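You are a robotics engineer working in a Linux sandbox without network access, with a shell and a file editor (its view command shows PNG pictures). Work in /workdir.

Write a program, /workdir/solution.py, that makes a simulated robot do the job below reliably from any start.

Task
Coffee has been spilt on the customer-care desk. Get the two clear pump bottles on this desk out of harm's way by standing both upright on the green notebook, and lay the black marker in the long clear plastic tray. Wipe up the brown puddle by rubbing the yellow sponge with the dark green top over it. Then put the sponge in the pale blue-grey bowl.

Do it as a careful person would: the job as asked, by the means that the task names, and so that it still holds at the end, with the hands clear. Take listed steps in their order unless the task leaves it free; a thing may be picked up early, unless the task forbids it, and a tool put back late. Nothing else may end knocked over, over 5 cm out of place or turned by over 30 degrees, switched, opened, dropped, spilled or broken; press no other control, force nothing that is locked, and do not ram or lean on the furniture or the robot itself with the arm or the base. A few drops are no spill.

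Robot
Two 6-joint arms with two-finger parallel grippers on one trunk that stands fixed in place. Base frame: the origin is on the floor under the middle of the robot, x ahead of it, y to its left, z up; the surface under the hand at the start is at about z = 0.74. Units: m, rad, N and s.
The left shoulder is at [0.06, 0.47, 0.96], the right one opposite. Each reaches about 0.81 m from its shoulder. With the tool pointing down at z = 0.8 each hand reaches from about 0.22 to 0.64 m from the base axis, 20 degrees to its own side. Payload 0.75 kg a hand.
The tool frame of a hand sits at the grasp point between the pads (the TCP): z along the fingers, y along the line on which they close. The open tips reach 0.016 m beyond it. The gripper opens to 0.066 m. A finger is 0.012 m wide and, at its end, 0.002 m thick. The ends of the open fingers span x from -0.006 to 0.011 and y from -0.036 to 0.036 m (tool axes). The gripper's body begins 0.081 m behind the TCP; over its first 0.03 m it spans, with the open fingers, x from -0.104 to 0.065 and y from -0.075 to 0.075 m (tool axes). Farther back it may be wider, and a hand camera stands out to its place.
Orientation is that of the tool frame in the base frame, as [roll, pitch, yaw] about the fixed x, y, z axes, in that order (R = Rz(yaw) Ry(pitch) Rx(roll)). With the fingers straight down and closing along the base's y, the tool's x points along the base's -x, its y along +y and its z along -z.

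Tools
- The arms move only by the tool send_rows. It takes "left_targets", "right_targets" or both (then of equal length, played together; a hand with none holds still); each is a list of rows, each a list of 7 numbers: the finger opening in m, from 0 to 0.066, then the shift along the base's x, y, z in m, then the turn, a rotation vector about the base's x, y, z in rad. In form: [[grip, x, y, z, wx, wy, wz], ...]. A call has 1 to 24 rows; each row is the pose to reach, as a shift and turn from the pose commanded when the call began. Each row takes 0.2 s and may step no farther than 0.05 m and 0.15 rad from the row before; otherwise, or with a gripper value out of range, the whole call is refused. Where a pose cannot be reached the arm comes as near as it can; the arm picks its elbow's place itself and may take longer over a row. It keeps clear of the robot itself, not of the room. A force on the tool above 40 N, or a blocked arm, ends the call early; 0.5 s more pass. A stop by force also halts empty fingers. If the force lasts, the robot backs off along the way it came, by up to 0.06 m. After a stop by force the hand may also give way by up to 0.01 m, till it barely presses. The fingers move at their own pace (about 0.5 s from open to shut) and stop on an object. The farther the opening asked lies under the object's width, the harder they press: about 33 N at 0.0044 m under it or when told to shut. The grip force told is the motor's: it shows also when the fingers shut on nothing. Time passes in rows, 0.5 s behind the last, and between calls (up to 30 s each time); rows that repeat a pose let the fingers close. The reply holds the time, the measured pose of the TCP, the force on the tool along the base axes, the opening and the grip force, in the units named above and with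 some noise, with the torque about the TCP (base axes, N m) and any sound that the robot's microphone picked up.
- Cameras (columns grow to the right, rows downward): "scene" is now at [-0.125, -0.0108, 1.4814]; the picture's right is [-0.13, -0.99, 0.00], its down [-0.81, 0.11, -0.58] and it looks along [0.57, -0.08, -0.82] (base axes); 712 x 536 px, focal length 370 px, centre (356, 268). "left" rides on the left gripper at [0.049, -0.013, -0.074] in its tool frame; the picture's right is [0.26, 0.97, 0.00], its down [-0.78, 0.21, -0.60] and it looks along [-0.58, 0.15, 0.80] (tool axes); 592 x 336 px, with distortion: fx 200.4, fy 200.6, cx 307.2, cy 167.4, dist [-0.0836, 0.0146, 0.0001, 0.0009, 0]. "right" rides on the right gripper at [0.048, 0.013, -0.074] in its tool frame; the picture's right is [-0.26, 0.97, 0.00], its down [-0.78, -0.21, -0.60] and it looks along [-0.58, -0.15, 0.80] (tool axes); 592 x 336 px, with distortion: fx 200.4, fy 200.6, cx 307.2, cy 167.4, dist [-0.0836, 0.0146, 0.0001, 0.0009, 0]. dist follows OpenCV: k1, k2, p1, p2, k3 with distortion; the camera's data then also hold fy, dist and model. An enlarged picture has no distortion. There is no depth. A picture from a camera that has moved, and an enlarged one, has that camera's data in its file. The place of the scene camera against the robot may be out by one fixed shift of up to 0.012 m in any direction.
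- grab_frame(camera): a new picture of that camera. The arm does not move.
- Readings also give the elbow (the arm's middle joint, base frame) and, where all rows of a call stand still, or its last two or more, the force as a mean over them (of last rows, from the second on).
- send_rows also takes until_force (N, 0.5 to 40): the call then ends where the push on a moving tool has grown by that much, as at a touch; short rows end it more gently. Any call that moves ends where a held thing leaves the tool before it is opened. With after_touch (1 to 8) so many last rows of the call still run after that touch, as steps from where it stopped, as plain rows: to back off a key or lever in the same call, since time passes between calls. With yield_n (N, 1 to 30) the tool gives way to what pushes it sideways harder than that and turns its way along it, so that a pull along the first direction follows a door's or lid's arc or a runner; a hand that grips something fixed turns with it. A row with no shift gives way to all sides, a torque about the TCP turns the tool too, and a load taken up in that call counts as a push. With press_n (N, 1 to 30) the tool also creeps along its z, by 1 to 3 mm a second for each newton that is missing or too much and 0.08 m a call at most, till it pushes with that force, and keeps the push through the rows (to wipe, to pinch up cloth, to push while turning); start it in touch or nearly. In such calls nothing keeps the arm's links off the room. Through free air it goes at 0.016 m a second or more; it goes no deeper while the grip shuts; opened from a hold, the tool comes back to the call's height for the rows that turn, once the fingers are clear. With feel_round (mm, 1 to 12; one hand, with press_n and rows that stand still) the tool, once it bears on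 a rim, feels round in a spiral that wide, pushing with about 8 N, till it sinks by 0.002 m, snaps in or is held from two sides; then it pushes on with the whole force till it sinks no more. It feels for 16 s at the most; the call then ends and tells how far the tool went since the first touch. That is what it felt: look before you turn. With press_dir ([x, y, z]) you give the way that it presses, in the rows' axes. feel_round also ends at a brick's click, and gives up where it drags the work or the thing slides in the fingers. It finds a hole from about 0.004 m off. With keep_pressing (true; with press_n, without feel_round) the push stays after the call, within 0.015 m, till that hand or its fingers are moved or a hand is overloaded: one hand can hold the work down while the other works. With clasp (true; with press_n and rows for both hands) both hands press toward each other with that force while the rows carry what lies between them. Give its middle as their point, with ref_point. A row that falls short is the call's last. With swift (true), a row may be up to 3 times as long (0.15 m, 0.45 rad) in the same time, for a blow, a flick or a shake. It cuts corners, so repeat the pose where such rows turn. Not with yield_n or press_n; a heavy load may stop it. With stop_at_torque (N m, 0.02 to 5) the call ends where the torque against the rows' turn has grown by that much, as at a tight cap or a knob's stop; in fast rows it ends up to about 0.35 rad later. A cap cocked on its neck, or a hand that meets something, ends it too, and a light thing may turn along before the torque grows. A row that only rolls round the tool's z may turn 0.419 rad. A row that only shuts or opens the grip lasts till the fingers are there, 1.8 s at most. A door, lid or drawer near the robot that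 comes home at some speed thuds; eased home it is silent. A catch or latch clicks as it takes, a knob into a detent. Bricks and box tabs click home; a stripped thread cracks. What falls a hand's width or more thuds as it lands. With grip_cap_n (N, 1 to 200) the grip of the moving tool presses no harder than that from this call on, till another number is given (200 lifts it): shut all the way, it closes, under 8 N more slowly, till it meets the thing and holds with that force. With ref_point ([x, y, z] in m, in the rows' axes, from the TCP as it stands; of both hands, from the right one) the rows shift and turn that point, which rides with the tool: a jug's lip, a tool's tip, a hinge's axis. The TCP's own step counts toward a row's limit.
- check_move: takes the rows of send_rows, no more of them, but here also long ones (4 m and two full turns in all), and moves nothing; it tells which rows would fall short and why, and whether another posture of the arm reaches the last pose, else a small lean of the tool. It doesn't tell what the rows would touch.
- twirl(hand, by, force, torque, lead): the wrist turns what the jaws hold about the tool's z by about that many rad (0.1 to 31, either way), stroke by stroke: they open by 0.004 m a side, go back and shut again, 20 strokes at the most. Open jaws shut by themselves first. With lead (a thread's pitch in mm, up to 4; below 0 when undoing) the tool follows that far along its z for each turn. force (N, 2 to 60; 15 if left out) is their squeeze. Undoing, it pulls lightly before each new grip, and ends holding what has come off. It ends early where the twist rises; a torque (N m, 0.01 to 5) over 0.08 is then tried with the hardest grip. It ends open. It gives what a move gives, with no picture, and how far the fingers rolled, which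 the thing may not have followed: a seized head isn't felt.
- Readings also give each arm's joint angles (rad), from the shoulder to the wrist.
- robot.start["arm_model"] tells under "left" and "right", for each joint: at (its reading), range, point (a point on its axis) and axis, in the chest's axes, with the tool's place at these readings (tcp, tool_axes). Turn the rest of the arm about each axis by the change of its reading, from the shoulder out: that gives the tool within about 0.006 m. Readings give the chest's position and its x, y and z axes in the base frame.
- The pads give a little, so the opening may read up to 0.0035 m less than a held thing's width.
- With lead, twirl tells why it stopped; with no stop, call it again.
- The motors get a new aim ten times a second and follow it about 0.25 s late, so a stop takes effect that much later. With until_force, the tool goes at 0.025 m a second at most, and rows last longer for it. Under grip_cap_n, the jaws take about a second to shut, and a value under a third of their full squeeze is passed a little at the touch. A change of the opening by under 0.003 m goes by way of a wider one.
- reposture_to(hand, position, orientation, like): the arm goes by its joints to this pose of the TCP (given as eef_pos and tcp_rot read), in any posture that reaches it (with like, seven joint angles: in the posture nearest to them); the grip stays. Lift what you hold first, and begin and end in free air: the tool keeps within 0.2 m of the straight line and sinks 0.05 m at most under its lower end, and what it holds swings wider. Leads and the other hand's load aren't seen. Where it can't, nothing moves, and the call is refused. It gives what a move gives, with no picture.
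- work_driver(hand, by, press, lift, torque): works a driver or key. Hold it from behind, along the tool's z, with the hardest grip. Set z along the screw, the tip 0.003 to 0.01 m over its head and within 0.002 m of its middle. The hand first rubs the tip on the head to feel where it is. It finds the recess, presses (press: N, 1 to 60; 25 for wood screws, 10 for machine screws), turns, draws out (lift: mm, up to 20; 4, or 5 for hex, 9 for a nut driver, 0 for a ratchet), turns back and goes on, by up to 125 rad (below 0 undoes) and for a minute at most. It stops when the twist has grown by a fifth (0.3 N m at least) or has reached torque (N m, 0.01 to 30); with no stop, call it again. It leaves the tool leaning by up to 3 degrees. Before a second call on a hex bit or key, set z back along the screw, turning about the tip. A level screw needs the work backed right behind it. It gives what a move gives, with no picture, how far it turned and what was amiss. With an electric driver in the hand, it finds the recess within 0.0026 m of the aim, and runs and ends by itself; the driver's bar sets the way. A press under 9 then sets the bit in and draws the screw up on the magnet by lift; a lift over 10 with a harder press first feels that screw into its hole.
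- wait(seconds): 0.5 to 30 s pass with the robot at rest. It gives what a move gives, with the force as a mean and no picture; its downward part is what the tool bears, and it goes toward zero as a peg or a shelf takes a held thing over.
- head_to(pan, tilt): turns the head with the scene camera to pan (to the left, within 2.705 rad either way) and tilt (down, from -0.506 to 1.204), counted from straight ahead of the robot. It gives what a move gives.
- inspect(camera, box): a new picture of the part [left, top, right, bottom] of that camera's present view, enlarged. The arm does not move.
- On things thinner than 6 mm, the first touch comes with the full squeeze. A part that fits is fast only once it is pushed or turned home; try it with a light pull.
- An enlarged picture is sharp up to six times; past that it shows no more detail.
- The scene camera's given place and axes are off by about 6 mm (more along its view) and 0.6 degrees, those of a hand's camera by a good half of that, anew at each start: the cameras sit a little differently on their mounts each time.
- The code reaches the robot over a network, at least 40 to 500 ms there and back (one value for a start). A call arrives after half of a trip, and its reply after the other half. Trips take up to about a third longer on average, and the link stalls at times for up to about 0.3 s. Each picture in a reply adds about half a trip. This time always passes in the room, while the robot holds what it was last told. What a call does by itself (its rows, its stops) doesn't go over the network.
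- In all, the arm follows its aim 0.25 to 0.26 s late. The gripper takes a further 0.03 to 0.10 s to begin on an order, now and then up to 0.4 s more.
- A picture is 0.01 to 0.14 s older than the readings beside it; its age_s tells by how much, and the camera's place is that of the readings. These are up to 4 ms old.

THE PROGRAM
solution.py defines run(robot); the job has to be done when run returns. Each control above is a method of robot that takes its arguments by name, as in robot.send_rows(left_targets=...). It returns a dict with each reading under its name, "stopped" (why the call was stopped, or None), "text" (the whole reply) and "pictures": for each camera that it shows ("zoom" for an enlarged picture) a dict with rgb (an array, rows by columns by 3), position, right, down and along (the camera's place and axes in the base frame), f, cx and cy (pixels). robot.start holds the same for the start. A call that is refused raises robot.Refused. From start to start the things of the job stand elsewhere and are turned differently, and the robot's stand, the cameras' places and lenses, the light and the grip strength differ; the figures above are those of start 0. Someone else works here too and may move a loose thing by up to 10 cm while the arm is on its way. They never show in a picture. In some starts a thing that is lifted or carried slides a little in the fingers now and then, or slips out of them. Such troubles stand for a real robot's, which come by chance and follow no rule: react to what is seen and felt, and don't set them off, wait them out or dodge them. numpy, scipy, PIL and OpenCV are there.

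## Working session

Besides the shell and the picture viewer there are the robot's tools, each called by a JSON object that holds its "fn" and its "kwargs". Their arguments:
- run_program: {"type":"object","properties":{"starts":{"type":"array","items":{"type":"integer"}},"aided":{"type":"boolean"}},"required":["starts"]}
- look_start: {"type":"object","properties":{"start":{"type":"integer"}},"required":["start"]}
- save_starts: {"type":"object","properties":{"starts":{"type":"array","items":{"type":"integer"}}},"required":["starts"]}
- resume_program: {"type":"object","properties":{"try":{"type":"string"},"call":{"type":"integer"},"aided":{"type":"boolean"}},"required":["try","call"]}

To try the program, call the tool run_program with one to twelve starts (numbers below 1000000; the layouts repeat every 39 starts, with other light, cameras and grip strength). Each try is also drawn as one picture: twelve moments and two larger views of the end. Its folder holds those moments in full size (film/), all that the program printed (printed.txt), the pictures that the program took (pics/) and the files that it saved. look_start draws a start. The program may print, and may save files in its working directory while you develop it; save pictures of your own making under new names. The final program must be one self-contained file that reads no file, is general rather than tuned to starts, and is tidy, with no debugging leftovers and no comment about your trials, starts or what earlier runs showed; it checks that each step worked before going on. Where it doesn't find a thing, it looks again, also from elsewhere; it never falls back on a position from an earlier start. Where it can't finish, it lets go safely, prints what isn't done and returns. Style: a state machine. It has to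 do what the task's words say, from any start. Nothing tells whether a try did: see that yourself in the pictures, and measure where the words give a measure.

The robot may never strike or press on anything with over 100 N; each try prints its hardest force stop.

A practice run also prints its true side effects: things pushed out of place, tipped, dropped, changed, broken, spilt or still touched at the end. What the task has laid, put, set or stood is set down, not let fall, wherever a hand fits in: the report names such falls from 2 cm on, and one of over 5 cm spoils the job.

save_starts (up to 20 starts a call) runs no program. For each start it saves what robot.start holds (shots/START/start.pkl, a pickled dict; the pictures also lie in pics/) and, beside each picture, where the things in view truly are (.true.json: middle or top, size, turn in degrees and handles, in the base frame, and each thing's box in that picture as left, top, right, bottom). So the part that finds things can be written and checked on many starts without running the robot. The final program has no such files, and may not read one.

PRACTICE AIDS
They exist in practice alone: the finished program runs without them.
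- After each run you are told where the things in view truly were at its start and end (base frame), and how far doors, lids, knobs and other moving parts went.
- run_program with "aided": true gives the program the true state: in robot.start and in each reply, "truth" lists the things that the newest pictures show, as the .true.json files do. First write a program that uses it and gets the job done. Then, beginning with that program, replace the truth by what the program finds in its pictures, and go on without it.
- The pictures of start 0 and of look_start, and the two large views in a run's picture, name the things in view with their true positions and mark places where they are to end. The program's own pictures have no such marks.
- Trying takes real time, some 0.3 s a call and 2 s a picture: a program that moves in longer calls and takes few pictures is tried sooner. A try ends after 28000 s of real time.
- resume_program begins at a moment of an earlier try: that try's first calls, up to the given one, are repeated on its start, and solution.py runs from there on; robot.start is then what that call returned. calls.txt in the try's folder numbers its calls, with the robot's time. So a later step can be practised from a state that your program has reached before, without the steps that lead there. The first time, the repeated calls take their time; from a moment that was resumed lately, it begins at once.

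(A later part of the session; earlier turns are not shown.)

```bash
cd /workdir/dev && cat src/f_job.py
```

```text
# ---------------------------------------------------------------- the job

BOTTLES, MARKING, WIPING, STOWING = GOALS = (
    "standing both bottles on the notebook", "laying the marker in the tray",
    "wiping up the puddle", "putting the sponge in the bowl")
TRIES = {BOTTLES: 8, MARKING: 6, WIPING: 6, STOWING: 5}
MOST_WIPES = 5
SPONGE_GRIP = 0.046
ON_COLLAR = 0.026                 # a narrower grip on a bottle holds only its pump


class Job:
    """The state machine: each state does one step and returns the next state."""

    def __init__(self, robot):
        self.robot = robot
        self.arms = [Arm(robot, "left"), Arm(robot, "right")]
        self.eyes = Eyes(robot)
        self.goal, self.tries = BOTTLES, Counter()
        self.held = EMPTY
        self.grasp = self.collar = self.puddle = self.stains = self.unswept = None
        self.sag = 0.0
        self.wipes = 0

    def run(self):
        state = self.begin
        while state:
            try:
                state = state()
            except (Setback, self.robot.Refused) as trouble:
                print(f"Setback in {state.__name__}: {trouble}")
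                self.tries["setbacks"] += 1
                if self.tries["setbacks"] > 16:
                    state = self.give_up
                else:
                    state = self.recover

    # ------------------------------------------------------------ helpers

    def obstacles(self, *but):
        return np.vstack([PLATE] + [posts(thing, seen) for thing in THINGS
                                    if not any(thing is other for other in but)
                                    for seen in self.eyes.known[thing.name]])

    def travel(self, pose, *but):
        arm, obstacles = self.arm, self.obstacles(*but)
        if clearance(arm, [pose], obstacles, arm.gap, self.held) < -0.004:
            raise Setback("there is no room for the hand")
        arm.go(*route(arm, pose, obstacles, self.held), step=0.02 if len(self.held) else 0.035)

    def park(self):
        for arm in self.arms:
            if np.linalg.norm(arm.place - arm.rest.place) > 0.03:
                self.arm, arm.grip = arm, OPEN
                self.travel(arm.rest)

    def view_from_hands(self):
        """Views of the desk from above, for what the head cannot see."""
        tiles = []
        for arm in self.arms:
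            self.arm = arm
            self.travel(Pose(arm.rest.place * [1.2, 0.45, 1], np.radians(50)))
            tiles.append((self.eyes.hand_view(arm), arm.place * [1.2, 0.6, 1]))
            self.park()
        return tiles

    def home_in(self, thing, place, reach):
        seen = self.eyes.peer(self.arm, thing, place, reach)
        if seen is None or self.eyes.mistaken(thing, seen):
            raise Setback(f"the hand does not see the {thing.name} where it was")
        return seen

    def check_grip(self, thing, narrowest, widest):
        if not narrowest < self.arm.gap < widest or not self.arm.gripping:
            raise Setback(f"the fingers do not hold the {thing.name}")

    def let_go(self, opening, back):
        """Open the fingers and draw them back along their length."""
        arm = self.arm
        self.held, arm.load = EMPTY, 0.0
        arm.go(arm.pose, learn=False)
        arm.jaws(opening)
        arm.go(within_reach(arm, shifted(arm.pose, -back * arm.axes[:, 2])), step=0.012)

    # ------------------------------------------------------------ deciding

    def begin(self):
        for arm in self.arms:
            self.eyes.hand_view(arm)
            arm.anchor()
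            arm.go(within_reach(arm, arm.pose._replace(place=at(arm.place, 1.08))), arm.rest)
        return self.survey

    def survey(self):
        """Find everything with the hands clear, if need be from several places."""
        self.park()
        missing, tiles = THINGS, []
        for pan in (0.0, 0.35, -0.35):
            tiles += self.eyes.look(pan)
            missing = [thing for thing in missing if not self.eyes.find(thing, tiles)]
            if self.puddle is None:
                patches = [puddle_in(view, tile, 0.3) for view, tile in tiles]
                self.puddle = max((wet - self.eyes.shift for wet in patches if wet is not None),
                                  key=len, default=None)
            if not missing and self.puddle is not None:
                return self.decide
        tiles += self.view_from_hands()
        missing = [thing.name for thing in missing if not self.eyes.find(thing, tiles, 0.6)]
        if missing or self.puddle is None:
            self.tries["setbacks"] += 4
            raise Setback(f"not to be seen: {', '.join(missing) or 'puddle'}")
        return self.decide

    def decide(self):
        """Take up the first goal that is not met."""
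        if self.bottles()[0]:
            self.goal, state = BOTTLES, self.fetch_bottle
        elif not self.marker_in_tray():
            self.goal, state = MARKING, self.fetch_marker
        elif self.needs_wiping():
            self.goal, state = WIPING, self.fetch_sponge
        elif apart(self.eyes[SPONGE].place, self.eyes[BOWL].place) > 0.03:
            self.goal, state = STOWING, self.fetch_sponge
        else:
            return self.finish
        self.tries[self.goal] += 1
        return state if self.tries[self.goal] <= TRIES[self.goal] else self.give_up

    @property
    def wet(self):
        return self.puddle + self.eyes.shift

    def bottles(self, skip=0):
        """The collars of the bottles that wait on the desk and of those on the notebook."""
        waiting, standing = [], []
        for seen in self.eyes.known[PUMP.name][skip:]:
            ray = seen.place - self.eyes.whole.eye
            raised = seen.place + ray * NOTEBOOK.height / ray[2]
            if inset(self.eyes[NOTEBOOK], raised) > 0.025:
                standing.append(raised)
            else:
                waiting.append(seen.place)
        return waiting, standing

    def marker_in_tray(self):
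        marker, tray = self.eyes[MARKER], self.eyes[TRAY]
        along, across, _ = abs((marker.place - tray.place) @ tray.axes)
        return along < 0.06 and across < 0.022 and abs(wrap(marker.heading - tray.heading, np.pi)) < 0.35

    def needs_wiping(self):
        """Look for stains; where the bowl may hide some, go by where the sponge has been."""
        if self.wipes:
            hidden = apart((self.unswept + self.eyes.shift).T, self.eyes[BOWL].place) < 0.12
            self.stains = np.vstack([self.eyes.stains(self.wet) - self.eyes.shift, self.unswept[hidden]])
        return self.wipes == 0 or (len(self.stains) > 12 and self.wipes < MOST_WIPES)

    def recover(self):
        """Set down whatever is held, right where it is, and draw the hand back."""
        arm = self.arm
        arm.setbacks.append(arm.pose)
        arm.anchor()
        if self.held is HELD_BOTTLE and arm.gripping:
            return self.stand_bottle()
        if len(self.held) and arm.gripping:
            arm.lower(arm.pose, self.grasp.place[2] - 0.012, give=0.008)
            if self.held is HELD_SPONGE:
                return self.shed_sponge()
        self.let_go(max(arm.grip, min(arm.gap + 0.035, OPEN)), 0.07 if arm.place[2] < 1 else 0)
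        return self.survey

    def give_up(self):
        for step in (self.recover, self.park):
            with suppress(Setback, self.robot.Refused):
                step()
        print("Not done:", "; ".join(GOALS[GOALS.index(self.goal):]))

    def finish(self):
        print(f"Not done: {WIPING}" if len(self.stains) > 12 else "The job is done.")

    # ------------------------------------------------------------ the bottles

    def plan_haul(self, waiting, standing, grip=None):
        return plan_bottles(self.arms, waiting, standing, self.eyes[NOTEBOOK], self.obstacles(PUMP, NOTEBOOK),
                            [self.wet.mean(0), self.eyes[SPONGE].place], grip)

    def fetch_bottle(self):
        """Close in on a bottle's collar, guided by the hand's camera, and grip it."""
        haul = self.plan_haul(*self.bottles())
        arm = self.arm = haul.arm
        self.eyes.known[PUMP.name].sort(key=lambda seen: apart(seen.place, haul.source))

        def before(collar, back):
            outward = level(bearing(collar - arm.shoulder))
            return Pose(collar + UP * 0.004 - outward * (back + 0.001), haul.pitch)

        self.travel(within_reach(arm, shifted(before(haul.source, 0.085), UP * 0.085)))
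        if self.eyes.disturbed(PUMP):
            return self.survey
        arm.go(shifted(before(haul.source, 0.075), UP * 0.02))
        arm.go(before(haul.source, 0.06), step=0.012)
        collar = self.home_in(PUMP, haul.source, (0.036, 0.036, 0.021)).place
        for back in (0.025, 0, 0, 0):
            arm.settle(before(collar, back), 0.004 if back else 0.002)
            collar = self.home_in(PUMP, collar, (0.015, 0.015, 0.009)).place
            if np.linalg.norm(arm.place - before(collar, 0).place) < 0.003:
                break
        self.eyes.agree(PUMP, collar)
        self.grasp, self.collar, self.sag = arm.pose, collar - arm.place, 0.0
        arm.jaws(0.0)
        self.check_grip(PUMP, ON_COLLAR, 0.037)
        self.held, arm.load = HELD_BOTTLE, 3.0
        return self.carry_bottle

    def watch_bottle(self):
        """See how far the bottle has sunk in the fingers; their gap tells whether they are still on its collar."""
        arm = self.arm
        self.check_grip(PUMP, 0.007, 0.04)
        least, most = (0.0, 0.02) if arm.gap > ON_COLLAR else (0.015, 0.05)
        seen = self.eyes.peer(arm, PUMP, arm.place + self.collar - UP * (least + most) / 2, (0.009, 0.009, 0.018))
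        sag = (arm.place + self.collar - seen.place)[2] if seen else np.inf
        self.sag = max(sag, least) if sag < most else max(self.sag, 2 * least)

    def bear_bottle(self, place, lift=0.029):
        """Take the bottle to a place, its foot kept just higher than the notebook or at another lift."""
        arm = self.arm
        for _ in range(4):
            sag, height = self.sag, self.grasp.place[2] + lift + self.sag
            way = [self.grasp._replace(place=at(corner, height)) for corner in (arm.place, place)]
            with suppress(Halt):
                arm.go(*way, step=0.01, learn=lift > NOTEBOOK.height)
            self.watch_bottle()
            if self.sag < sag + 0.005 and apart(arm.place, place) < 0.01:
                break

    def carry_bottle(self):
        """Carry the bottle in short legs, as it may slide, till it hangs over the notebook.

        Far out, the shoulder is too weak to raise it, so there it is first skimmed inward.
        """
        arm = self.arm
        outward, excess = level(arm.heading(self.grasp)), apart(arm.place, arm.shoulder) - LIFT
        for inward in np.arange(0.02, excess + 0.02, 0.02):
            self.bear_bottle(self.grasp.place - outward * inward, 0.009)
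        self.bear_bottle(arm.place)
        self.eyes.moved(PUMP, 1)
        self.eyes.moved(NOTEBOOK)
        for _ in range(3):
            waiting, standing = self.bottles(skip=1)
            spot = self.plan_haul([arm.place] + waiting, standing, (arm, self.grasp.pitch)).spot
            start, end = (self.grasp._replace(place=at(place, arm.place[2])) for place in (arm.place, spot))
            _, way = carry_way(arm, start, end, with_bottles(self.obstacles(PUMP, NOTEBOOK), waiting + standing))
            for pose in lined(way, 0.045):
                self.bear_bottle(pose.place)
            if not self.eyes.moved(NOTEBOOK):
                break
        return self.stand_bottle

    def stand_bottle(self):
        """Set the bottle down, taking care not to work its pump if it has come to hang by that."""
        arm = self.arm
        standing = self.grasp.place[2] + self.sag + NOTEBOOK.height * (inset(self.eyes[NOTEBOOK], arm.place) > 0)
        arm.lower(self.grasp._replace(place=at(arm.place, min(arm.place[2], standing + 0.012))),
                  standing - (0.02 if arm.gap > ON_COLLAR else 0.005), give=0.003)
        self.eyes[PUMP] = self.eyes[PUMP]._replace(place=arm.place + self.collar)
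        self.let_go(OPEN, 0.08)
        return self.survey

    # ------------------------------------------------------------ the marker

    def over_tray(self):
        tray = self.eyes[TRAY]
        return Stage([at(tray.place, 0.825)], both_ways(tray), self.obstacles(MARKER, TRAY), 0.02,
                     rolls=np.radians([0, 12, -12, 20, -20, 28, -28]))

    def fetch_marker(self):
        """Grip the marker by its middle, with the fingertips just off the desk."""
        marker = self.eyes[MARKER]
        pick = Stage([at(marker.place, z) for z in (0.76, 0.83)], both_ways(marker), self.obstacles(MARKER), 0.04)
        _, arm, pose = plan_grasp(self.arms, [pick, self.over_tray()])
        self.arm, arm.grip, heading = arm, 0.04, arm.heading(pose)
        self.travel(arm.facing(at(marker.place, 0.85) - 0.02 * level(heading), pose.pitch, heading))
        if self.eyes.disturbed(BOWL, TRAY):
            return self.survey
        seen = self.home_in(MARKER, marker.place, (0.04, 0.04, 0))
        for height in (0.815, 0.79):
            heading += wrap(seen.heading - heading, np.pi)
            arm.settle(arm.facing(at(seen.place, height), pose.pitch, heading), 0.004)
            seen = self.home_in(MARKER, seen.place, (0.015, 0.015, 0))
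        self.eyes.agree(MARKER, at(seen.place, marker.place[2]))
        arm.lower(arm.facing(seen.place + UP * 0.02, pose.pitch, heading), 0.735, give=0.003)
        self.grasp = arm.pose
        arm.jaws(0.0)
        self.check_grip(MARKER, 0.011, 0.025)
        self.held = HELD_MARKER
        return self.lay_marker

    def bring(self, thing, vessel, stage):
        """Take a held thing over a vessel, following the vessel if it is moved."""
        self.eyes.moved(vessel)
        for _ in range(3):
            _, pose = best_facing(self.arm, self.grasp.pitch, stage())
            self.travel(pose, thing)
            if not self.eyes.moved(vessel):
                break
        return pose

    def lay_marker(self):
        """Lower the marker as deep into the tray as the fingers can still open."""
        arm, desk = self.arm, self.grasp.place[2]
        arm.go(shifted(arm.pose, UP * 0.02), step=0.01)
        pose = self.bring(MARKER, TRAY, self.over_tray)
        self.check_grip(MARKER, 0.011, 0.025)
        arm.settle(pose._replace(place=at(pose.place, desk + 0.055)))
        arm.lower(pose._replace(place=at(pose.place, desk + 0.038)), desk + 0.016 + 0.015 * abs(pose.roll))
        opening = arm.gap + 0.0055
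        for _ in range(4):
            arm.jaws(opening)
            if arm.gap > opening - 0.0025 or arm.squeeze < 2:
                break
            arm.go(shifted(arm.pose, UP * 0.004), learn=False)
        self.eyes[MARKER] = self.eyes[TRAY]
        self.let_go(opening, 0.07)
        return self.survey

    # ------------------------------------------------------------ the sponge

    def over_puddle(self):
        places = [at(self.wet.mean(0) + 0.025 * level(way), 0.766) for way in ANY_WAY[::4]]
        return Stage(places, ANY_WAY, self.obstacles(SPONGE, NOTEBOOK), SPONGE_GRIP, HELD_SPONGE)

    def over_bowl(self):
        places = [at(self.eyes[BOWL].place, z) for z in (0.845, 0.772)]
        return Stage(places, ANY_WAY, self.obstacles(SPONGE, BOWL), OPEN)

    def fetch_sponge(self):
        """Work the open fingers over the sponge, which only just fits between them, and grip it."""
        sponge = self.eyes[SPONGE]
        pick = Stage([at(sponge.place, z) for z in (0.768, 0.83)], both_ways(sponge),
                     self.obstacles(SPONGE, NOTEBOOK), OPEN)
        _, arm, pose = plan_grasp(self.arms, [pick, self.over_bowl()] + [self.over_puddle()] * (self.goal == WIPING))
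        self.arm, heading = arm, arm.heading(pose)
        self.travel(arm.facing(at(sponge.place, 0.86) - 0.01 * level(heading), pose.pitch, heading))
        if self.eyes.disturbed(BOWL):
            return self.survey
        seen = self.home_in(SPONGE, sponge.place, (0.04, 0.04, 0))
        for height in (0.045, 0.03):
            heading += wrap(seen.heading - heading, np.pi)
            arm.settle(arm.facing(seen.place + UP * height, pose.pitch, heading), 0.004)
            seen = self.home_in(SPONGE, seen.place, (0.016, 0.016, 0))
        self.eyes.agree(SPONGE, at(seen.place, sponge.place[2]))
        top = arm.facing(seen.place, pose.pitch, heading + wrap(seen.heading - heading, np.pi))
        way = min((straddle(arm, top, side) for side in (1, -1)),
                  key=lambda way: strain(arm, way, pick.obstacles, OPEN))
        arm.settle(way[0])
        arm.go(*way[1:], step=0.005, learn=False)
        self.grasp = arm.pose
        self.held = HELD_SPONGE
        arm.jaws(SPONGE_GRIP)
        self.check_grip(SPONGE, 0.03, 0.064)
        arm.go(shifted(arm.pose, UP * 0.025), step=0.01)
        return self.wipe if self.goal == WIPING else self.stow_sponge

    def wipe(self):
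        """Press the sponge on the desk and rub it to and fro over all that is wet.

        What stands in the way is spared at first, and nudged a little more in each further pass.
        """
        arm, desk = self.arm, self.grasp.place[2]
        wet = self.stains + self.eyes.shift if self.wipes else self.wet
        _, pose = best_facing(arm, self.grasp.pitch, self.over_puddle())
        middle = arm.facing(at(self.wet.mean(0), desk), pose.pitch, arm.heading(pose))
        strokes = plan_strokes(arm, middle, wet, self.obstacles(SPONGE), 0.004 - 0.007 * self.wipes)
        self.travel(shifted(strokes[0], UP * 0.025), SPONGE)
        arm.lower(shifted(strokes[0], UP * 0.012), desk - 0.018, give=0.003)
        press = UP * (arm.place[2] - 0.005 - desk)
        arm.go(*[shifted(pose, press) for pose in strokes], step=0.01, learn=False)
        arm.go(shifted(arm.pose, UP * 0.025), step=0.01, learn=False)
        self.unswept = unswept(arm, strokes, wet) - self.eyes.shift
        self.wipes += 1
        return self.stow_sponge

    def stow_sponge(self):
        """Take the sponge over the bowl and, if the desk is clean, set it down inside."""
        desk = self.grasp.place[2]
        pose = self.bring(SPONGE, BOWL, self.over_bowl)
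        if self.needs_wiping():
            return self.wipe
        self.arm.lower(pose._replace(place=at(pose.place, desk + 0.02)), desk - 0.012, give=0.003)
        self.eyes[SPONGE] = self.eyes[BOWL]
        return self.shed_sponge

    def shed_sponge(self):
        """Rock the open fingers off the sponge, and again if it clings to one of them."""
        arm, low = self.arm, self.arm.pose
        self.held = EMPTY
        arm.jaws(OPEN)
        rocking = [shifted(low, UP * 0.005 * k)._replace(roll=0.15 * (-1) ** k) for k in range(5)]
        for _ in range(8):
            arm.go(low, *rocking, shifted(low, UP * 0.042), step=0.012)
            seen = self.eyes.peer(arm, SPONGE, low.place + UP * 0.01, (0.024, 0.024, 0.016), TUMBLING)
            if seen and seen.place[2] + 0.032 * abs(seen.axes[2, 1]) < arm.place[2] - TIP - 0.009:
                break
        arm.go(within_reach(arm, shifted(low, UP * 0.08)), step=0.012)
        return self.survey


def run(robot):
    Job(robot).run()
```

```bash
cd /workdir/dev && cat src/c_see.py src/d_eyes.py
```

```text
# ---------------------------------------------------------------- pictures

class View:
    """A picture with its camera."""

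    def __init__(self, picture, shift=0.0):
        self.rgb = cv2.GaussianBlur(np.asarray(picture["rgb"], np.float32), (0, 0), 0.6)
        self.eye = np.array(picture["position"]) + shift
        self.axes = np.array([picture["right"], picture["down"], picture["along"]]).T
        self.focal = np.array([picture["f"], picture.get("fy", picture["f"])])
        self.centre = np.array([picture["cx"], picture["cy"]]) - 0.5
        self.bend = picture.get("dist")
        self.bright = np.percentile(self.rgb[..., 1], 85)
        self.pale = self.rgb.min(2) > 0.5 * self.bright

    def pixels(self, points):
        """Columns and rows at which these points show."""
        local = self.axes.T @ np.reshape(points, (-1, 3)).T - (self.eye @ self.axes)[:, None]
        flat = local[:2] / np.maximum(local[2], 1e-3)
        if self.bend is not None:
            square = np.minimum((flat * flat).sum(0), 5.0)
            flat *= 1 + self.bend[0] * square + self.bend[1] * square * square
        return (flat * self.focal[:, None] + self.centre[:, None]).reshape(2, *np.shape(points)[:-1])

    def sample(self, image, points):
        """The image's values where these points show; NaN outside it."""
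        return map_coordinates(image, self.pixels(points)[::-1], order=1, cval=np.nan)

    def grain(self, place):
        """The size of a pixel at this place."""
        return np.linalg.norm(place - self.eye) / self.focal[0]

    def ratio(self, a, b):
        """How much stronger one colour channel is than another, compared with the pale desk."""
        ratio = np.log((self.rgb[..., a] + 15) / (self.rgb[..., b] + 15))
        return ratio - (np.median(ratio[self.pale]) if self.pale.any() else 0)


def ramp(value, low, high):
    return np.clip((value - low) / (high - low), 0, 1)


def green(view):
    return ramp(view.ratio(1, 0), 0.03, 0.16) * ramp(view.ratio(1, 0) + view.ratio(1, 2), 0.08, 0.26)


def brown(view):
    return ramp(view.ratio(0, 1), 0.08, 0.28) * ramp(view.ratio(1, 2), 0.0, 0.2)


def black(view):
    """Black things, with their lettering and glints filled in."""
    shade = view.rgb.max(2) / view.bright - 2 * np.clip(view.ratio(2, 0), 0, 0.1)
    mask = ramp(shade, 0.58, 0.3) * ramp(abs(view.ratio(0, 1)), 0.35, 0.2)
    return cv2.morphologyEx(mask, cv2.MORPH_CLOSE, cv2.getStructuringElement(cv2.MORPH_ELLIPSE, (11, 11)))


def dark(view):
    return -np.log(view.rgb.max(2) + 30)


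def pale_blue(view):
    return ramp(view.ratio(2, 0), 0.0, 0.2) * ramp(view.rgb.min(2) / view.bright, 0.25, 0.45)


def white(view):
    return (np.minimum(view.ratio(2, 0), 0.2) * 4
            + np.log((view.rgb.min(2) + 30) / (view.bright + 30)) * 3 + 1)


def light(view):
    return np.log(view.rgb[..., 2] + 30) * 10


def plain(view, image, points, steps):
    """How far the image falls off across each point by its step."""
    return np.nan_to_num(view.sample(image, points - steps) - view.sample(image, points + steps))


def shaded(view, image, points, steps):
    """The same for a thing that may be in shadow: any edge counts that runs along its outline."""
    fall = plain(view, image, points, steps)
    along = plain(view, image, points, np.cross(steps, unit(points - view.eye)))
    return np.maximum(fall, -0.3 * fall) - abs(along)


def wire(view, image, points, steps):
    """The same for a thin line, from which the image falls off to both sides."""
    beside = np.maximum(view.sample(image, points - steps), view.sample(image, points + steps))
    return np.nan_to_num(view.sample(image, points) - beside)


# ---------------------------------------------------------------- the things

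def drum(radius, low, high):
    ring = np.array([level(a) for a in np.linspace(0, 2 * np.pi, 32, endpoint=False)]) * radius
    return np.vstack([ring + UP * low, ring + UP * high])


def rod(radius, start, end):
    return drum(radius, start, end)[:, ::-1]


def slab(length, width, low, high, corner=0.0):
    return np.vstack([drum(corner, low, high)[::2] + [x * (length / 2 - corner), y * (width / 2 - corner), 0]
                      for x in (-1, 1) for y in (-1, 1)])


# parts: convex pieces about an origin that lies `height` over the desk, x along
# the thing; tint: what sets it off; period: the turn after which it looks the
# same; stride: the step of a search; least: the lowest score of a true match;
# edge: how its outline shows.
Thing = namedtuple("Thing", "name parts height tint period stride least edge", defaults=[plain])
PUMP = Thing("bottle", [drum(0.016, -0.01, 0.01), drum(0.0058, 0.0, 0.035), drum(0.0073, 0.0305, 0.046),
                        drum(0.012, 0.0435, 0.0485)], 0.17, white, 0, 0.003, 0.48, shaded)
NOTEBOOK = Thing("notebook", [slab(0.21, 0.149, -0.011, 0)], 0.012, green, np.pi, 0.012, 0.22)
SPONGE = Thing("sponge", [slab(0.094, 0.0645, -0.006, 0, 0.009)], 0.032, green, np.pi, 0.008, 0.42)
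MARKER = Thing("marker", [rod(0.0087, -0.059, 0.03), rod(0.0102, 0.018, 0.059)], 0.009, black,
               2 * np.pi, 0.005, 0.45)
TRAY = Thing("tray", [slab(0.213, 0.056, 0, 0)], 0.048, light, np.pi, 0.005, 0.6, wire)
BOWL = Thing("bowl", [drum(0.079, 0, 0)], 0.056, pale_blue, 0, 0.01, 0.25)
THINGS = PUMP, NOTEBOOK, MARKER, TRAY, SPONGE, BOWL
FINGER = np.vstack([slab(0.0096, 0.0017, TIP, TIP) + [0.003, 0.034, 0],
                    slab(0.0218, 0.0144, -0.015, -0.015) + [0.0036, 0.0404, 0]])
OPEN_FINGERS = Thing("fingers", [FINGER, FINGER * [1, -1, 1]], 0, dark, 0, 0.005, 0.4)


class Sighting(namedtuple("Sighting", "place axes score")):
    @property
    def heading(self):
        return bearing(self.axes[:, 0])


def outline(parts, eye, count):
    """Points on the outline of convex parts seen from the eye, and the ways out of it."""
    ahead = unit(np.vstack(parts).mean(0) - eye)
    side = unit(np.cross(ahead, [0.6, 0.5, 0.62]))

    def flat(points):
        rays = points - eye
        return np.float32(rays @ np.c_[side, np.cross(ahead, side)] / (rays @ ahead)[:, None] * 1000)

    hulls = [part[cv2.convexHull(flat(part), returnPoints=False)[:, 0]] for part in parts]
    spacing = cv2.arcLength(cv2.convexHull(flat(np.vstack(hulls))), True) / count
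    points, outward = [], []
    for hull in hulls:
        ring = np.vstack([hull, hull[:1]])
        run = np.r_[0, np.cumsum(np.linalg.norm(np.diff(flat(ring), axis=0), axis=1))]
        marks = np.arange(spacing / 2, run[-1], spacing)
        edge = np.searchsorted(run, marks) - 1
        along = np.diff(ring, axis=0)[edge]
        spots = ring[edge] + along * ((marks - run[edge]) / np.diff(run)[edge])[:, None]
        others = [flat(other) for other in hulls if other is not hull]
        free = [all(cv2.pointPolygonTest(other, spot.tolist(), False) < 0 for other in others)
                for spot in flat(spots)]
        points.append(spots[free])
        outward.append(unit(np.cross(along, spots - eye))[free])
    return np.vstack(points), np.vstack(outward)


def scan(view, image, thing, centre, reach):
    """The likeliest poses of a thing on a grid about the centre."""
    stride = thing.stride
    grid = np.meshgrid(*[np.arange(-(r // stride), r // stride + 1) * stride for r in reach])
    places = centre + np.stack(grid, -1).reshape(-1, 3)
    crest = cv2.dilate(image, np.ones((2 * int(0.6 * stride / view.grain(centre) + 0.5) + 1,) * 2))
    if thing.tint in (white, black) and reach[0] > 0.1:
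        places = places[view.sample(crest, places) > 0.3]
    if thing.period:
        eye = UP * 10
        turns = np.arange(0, thing.period, 1.3 * stride / abs(np.vstack(thing.parts)).max())
        headings = np.tile(turns[:, None], len(places))
    else:
        eye = np.array([-apart(view.eye, centre), 0, view.eye[2] - centre[2]])
        headings = bearing((places - view.eye).T)[None]
    points, outward = outline(thing.parts, eye, 28 if thing.period else 48)
    scores = []
    for row in headings:
        axes = Rotation.from_rotvec(np.outer(row[:1] if thing.period else row, -UP)).as_matrix()
        fall = thing.edge(view, crest if thing.edge is wire else image, places[:, None] + points @ axes,
                          outward @ axes * stride * (2 if thing.edge is wire else 0.9))
        scores.append(np.tanh(2 * fall).mean(1))
    scores, guesses = np.array(scores), []
    while len(guesses) < 8 and scores.size and scores.max() > 0.1:
        row, best = np.unravel_index(scores.argmax(), scores.shape)
        guesses.append(Sighting(places[best], turn(UP * headings[row, best]), scores[row, best]))
        alike = abs(wrap(headings - headings[row, best])) < 0.5
        scores[alike & (np.linalg.norm(places - places[best], axis=1) < 6 * stride)] = 0
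    return guesses


def refine(view, image, thing, guess, give):
    """Pull an outline onto the picture's edges; give: how freely it shifts and turns."""
    place, axes = guess.place, guess.axes
    grain, moved = view.grain(place), np.zeros(6)
    margin = max(1.5 * grain, 0.003) if thing.edge is wire else max(1.2 * grain, 0.001)
    for share in (1.5, 1.2, 0.8, 0.5, 0.3, 0.3):
        span = max(share * thing.stride, 2 * grain)
        points, outward = (a @ axes.T for a in outline(thing.parts, (view.eye - place) @ axes, 120))
        offsets = np.linspace(-span, span, 25)
        fall = thing.edge(view, image, place + points[:, None] + outward[:, None] * offsets[:, None],
                          outward[:, None] * margin)
        fall = fall * (1 - 0.4 * (offsets / span) ** 2)
        edges, clear = offsets[fall.argmax(1)], ramp(fall.max(1), 0.05, 0.5)
        slopes = np.c_[outward, np.cross(points, outward)] * give
        change = np.zeros(6)
        for _ in range(5):
            weight = clear / (1 + ((edges - slopes @ change) / (0.3 * span)) ** 2) / span ** 2
            change = np.linalg.solve(slopes.T * weight @ slopes + np.eye(6),
                                     slopes.T * weight @ edges - moved)
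        moved += change
        place, axes = place + (change * give)[:3], turn((change * give)[3:]) @ axes
    return Sighting(place, axes, np.tanh(2 * fall[:, abs(offsets) <= margin].max(1)).mean())


def vetted(view, image, thing, fit):
    """A match, scored down as far as its outline is not filled out or stands out from nothing."""
    if thing.edge is wire:
        return fit
    points, outward = (a @ fit.axes.T for a in outline(thing.parts, (view.eye - fit.place) @ fit.axes, 120))
    inner, outer = (view.sample(image, fit.place + points + outward * thing.stride * k) for k in (-1.2, 1.5))
    filled = (inner > np.fmax(outer + 0.1, 0.25)).sum() / max(np.isfinite(inner).sum(), 1)
    return fit._replace(score=fit.score * filled)


FLAT = np.array([0.05, 0.05, 0, 0, 0, 0.5])
LOOSE = np.array([0.05, 0.05, 0.01, 0.04, 0.04, 0.5])
TUMBLING = np.array([0.05, 0.05, 0.05, 0.5, 0.5, 0.5])


def distinct(fits):
    """One match for each place, the best first."""
    found = []
    for fit in sorted(fits, key=lambda fit: -fit.score):
        if all(apart(fit.place, other.place) > 0.045 for other in found):
            found.append(fit)
    return found


def search(view, thing, centre, reach):
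    """All separate matches of a thing on the desk, within reach of the centre."""
    image = thing.tint(view)
    guesses = scan(view, image, thing, at(centre, DESK + thing.height), (reach, reach, 0))
    return distinct(vetted(view, image, thing, refine(view, image, thing, guess, FLAT)) for guess in guesses)


def resight(view, thing, before, reach, others):
    """Where a thing is now: where it was, unless it shows clearly better within reach."""
    image = thing.tint(view)
    stays = vetted(view, image, thing, refine(view, image, thing, before, FLAT / 100)).score
    for seen in search(view, thing, before.place, reach):
        taken = any(apart(seen.place, other.place) < 0.045 for other in others if other is not before)
        if seen.score > max(stays + 0.12, 0.6 * thing.least) and not taken:
            half_turns = round(wrap(seen.heading - before.heading) / np.pi)
            return seen._replace(axes=turn(UP * np.pi * half_turns * (thing.period == np.pi)) @ seen.axes)
    return before._replace(score=stays)


def close_up(view, thing, centre, reach, give):
    """The best match of a thing near the camera, at any height and tilt, or None."""
    image = thing.tint(view)
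    guesses = scan(view, image, thing, centre, reach) + [Sighting(centre, np.eye(3), 0)] * (not thing.period)
    fits = [refine(view, image, thing, guess, give) for guess in guesses]
    return max((fit for fit in fits if fit.score > 0.4), key=lambda fit: fit.score, default=None)


# ---------------------------------------------------------------- the cameras

def desk_grid(centre, reach, step):
    """Points on the desk, in a square about the centre."""
    offsets = np.arange(-reach, reach, step)
    return at(centre, DESK) + np.stack(np.meshgrid(offsets, offsets, [0.0]), -1)[:, :, 0]


def puddle_in(view, centre, reach):
    """The desk points under the largest brown patch that has bare desk round it."""
    step = 0.002
    grid = desk_grid(centre, reach, step)
    wet = np.uint8(view.sample(brown(view), grid) > 0.5)
    bare = view.sample(view.rgb.min(2), grid) > 0.45 * view.bright
    count, labels = cv2.connectedComponents(cv2.morphologyEx(wet, cv2.MORPH_CLOSE, np.ones((3, 3))))
    areas = np.bincount(labels.ravel()) * step ** 2
    for label in sorted(range(1, count), key=lambda label: -areas[label]):
        if 0.0012 < areas[label] < 0.015:
            patch = np.uint8(labels == label)
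            ring = cv2.dilate(patch, np.ones((11, 11))) > cv2.dilate(patch, np.ones((5, 5)))
            if bare[ring].mean() > 0.65 and cv2.erode(patch, np.ones((11, 11))).any():
                return grid[patch > 0]
    return None


class Eyes:
    """The cameras. What the head sees is shifted to agree with what a hand saw last."""

    TILES = np.array([[0.48, -0.22, 0.83], [0.48, 0.27, 0.83]])

    def __init__(self, robot):
        self.robot = robot
        self.shift = np.zeros(3)
        self.known = {thing.name: [] for thing in THINGS}
        self.mounts = {}
        self.pan = self.whole = None

    def __getitem__(self, thing):
        return self.known[thing.name][0]

    def __setitem__(self, thing, seen):
        self.known[thing.name][0] = seen

    def zoom(self, place, focal=1100):
        size = np.array(self.whole.rgb.shape[1::-1])
        half = size / 2 * self.whole.focal / focal
        middle = np.clip(self.whole.pixels(place), half, size - half)
        box = np.round(np.r_[middle - half, middle + half]).astype(int).tolist()
        return View(self.robot.inspect(camera="scene", box=box)["pictures"]["zoom"], self.shift)

    def look(self, pan):
        """Turn the head and take two enlarged views that cover the desk."""
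        if pan != self.pan:
            self.robot.head_to(pan=pan, tilt=0.83)
            self.pan, self.whole = pan, View(self.robot.grab_frame(camera="scene")["pictures"]["scene"])
        return [(self.zoom(tile, 780), tile) for tile in self.TILES @ turn(UP * pan).T]

    def find(self, thing, tiles, least=0.0):
        """Search these views for a thing, first where it was; tell whether it is found."""
        count, known = 2 if thing is PUMP else 1, self.known[thing.name]
        found = distinct(resight(view, thing, seen, 0.02, known) for seen in known for view, _ in tiles)
        found = [seen for seen in found if seen.score > 0.15 * thing.least or self.covered(thing, seen)]
        if sum(seen.score > 0.75 for seen in found) < count:
            least = max(least, thing.least, *(seen.score + 0.12 for seen in found[count - 1:]))
            found += [fit for view, tile in tiles for fit in search(view, thing, tile, 0.32)
                      if fit.score > least and not self.mistaken(thing, fit)]
        self.known[thing.name] = distinct(found)[:count]
        return len(self.known[thing.name]) == count

    def covered(self, thing, seen):
        return thing is NOTEBOOK and any(inset(seen, bottle.place) > 0 for bottle in self.known[PUMP.name])

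    def mistaken(self, thing, seen):
        """A corner of the notebook looks much like the sponge's top."""
        return (thing is SPONGE and seen.score < 0.75
                and any(inset(notebook, seen.place) > 0 for notebook in self.known[NOTEBOOK.name]))

    def moved(self, thing, which=0, reach=0.125):
        """Look at a thing again; tell how far it has been moved."""
        known = self.known[thing.name]
        before = known[which]
        known[which] = resight(self.zoom(before.place), thing, before, reach, known)
        return apart(known[which].place, before.place)

    def disturbed(self, *things):
        return any(self.moved(thing, which) > 0.015
                   for thing in things for which in range(len(self.known[thing.name])))

    def stains(self, wet):
        """The desk points, at and round a puddle's place, that are still browner than the desk."""
        view, grid = self.zoom(wet.mean(0)), desk_grid(wet.mean(0), 0.1, 0.002)
        tint, warm = (view.sample(cv2.GaussianBlur(view.ratio(0, k), (0, 0), 1.5), grid) for k in (2, 1))
        stained = (KDTree(wet).query(grid)[0] < 0.025) & (tint > 0.15) & (warm > 0.25 * tint)
        return grid[cv2.morphologyEx(np.uint8(stained), cv2.MORPH_OPEN, np.ones((2, 2))) > 0]

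    def hand_view(self, arm):
        """A hand camera's view, its mount corrected by where the open fingers show."""
        view = View(self.robot.grab_frame(camera=arm.side)["pictures"][arm.side])
        score, mount = self.mounts.get(arm.side, (OPEN_FINGERS.least, np.zeros(3)))
        if arm.gap > OPEN - 0.001 and arm.pose.pitch > 1:
            fit = refine(view, dark(view), OPEN_FINGERS, Sighting(arm.place, arm.axes, 0),
                         np.array([0.005, 0.005, 0.005, 0, 0, 0]))
            if fit.score > score:
                mount = (arm.place - fit.place) @ arm.axes
                self.mounts[arm.side] = fit.score, mount
        view.eye = view.eye + arm.axes @ mount
        return view

    def peer(self, arm, thing, place, reach, give=LOOSE):
        return close_up(self.hand_view(arm), thing, place, reach, give)

    def agree(self, thing, by_hand):
        """Shift the head's view of everything so that it sees this thing where the hand does."""
        def miss(seen):
            ray = seen.place - (self.whole.eye + self.shift)
            return by_hand - seen.place - ray * (by_hand[2] - seen.place[2]) / ray[2]

        change = miss(self[thing])
        if np.linalg.norm(change) > 0.012 and self.moved(thing, reach=0.05):
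            change = miss(self[thing])
        if np.linalg.norm(self.shift + change) < 0.05:
            self.shift = self.shift + change
            for known in self.known.values():
                known[:] = [seen._replace(place=seen.place + change) for seen in known]
```

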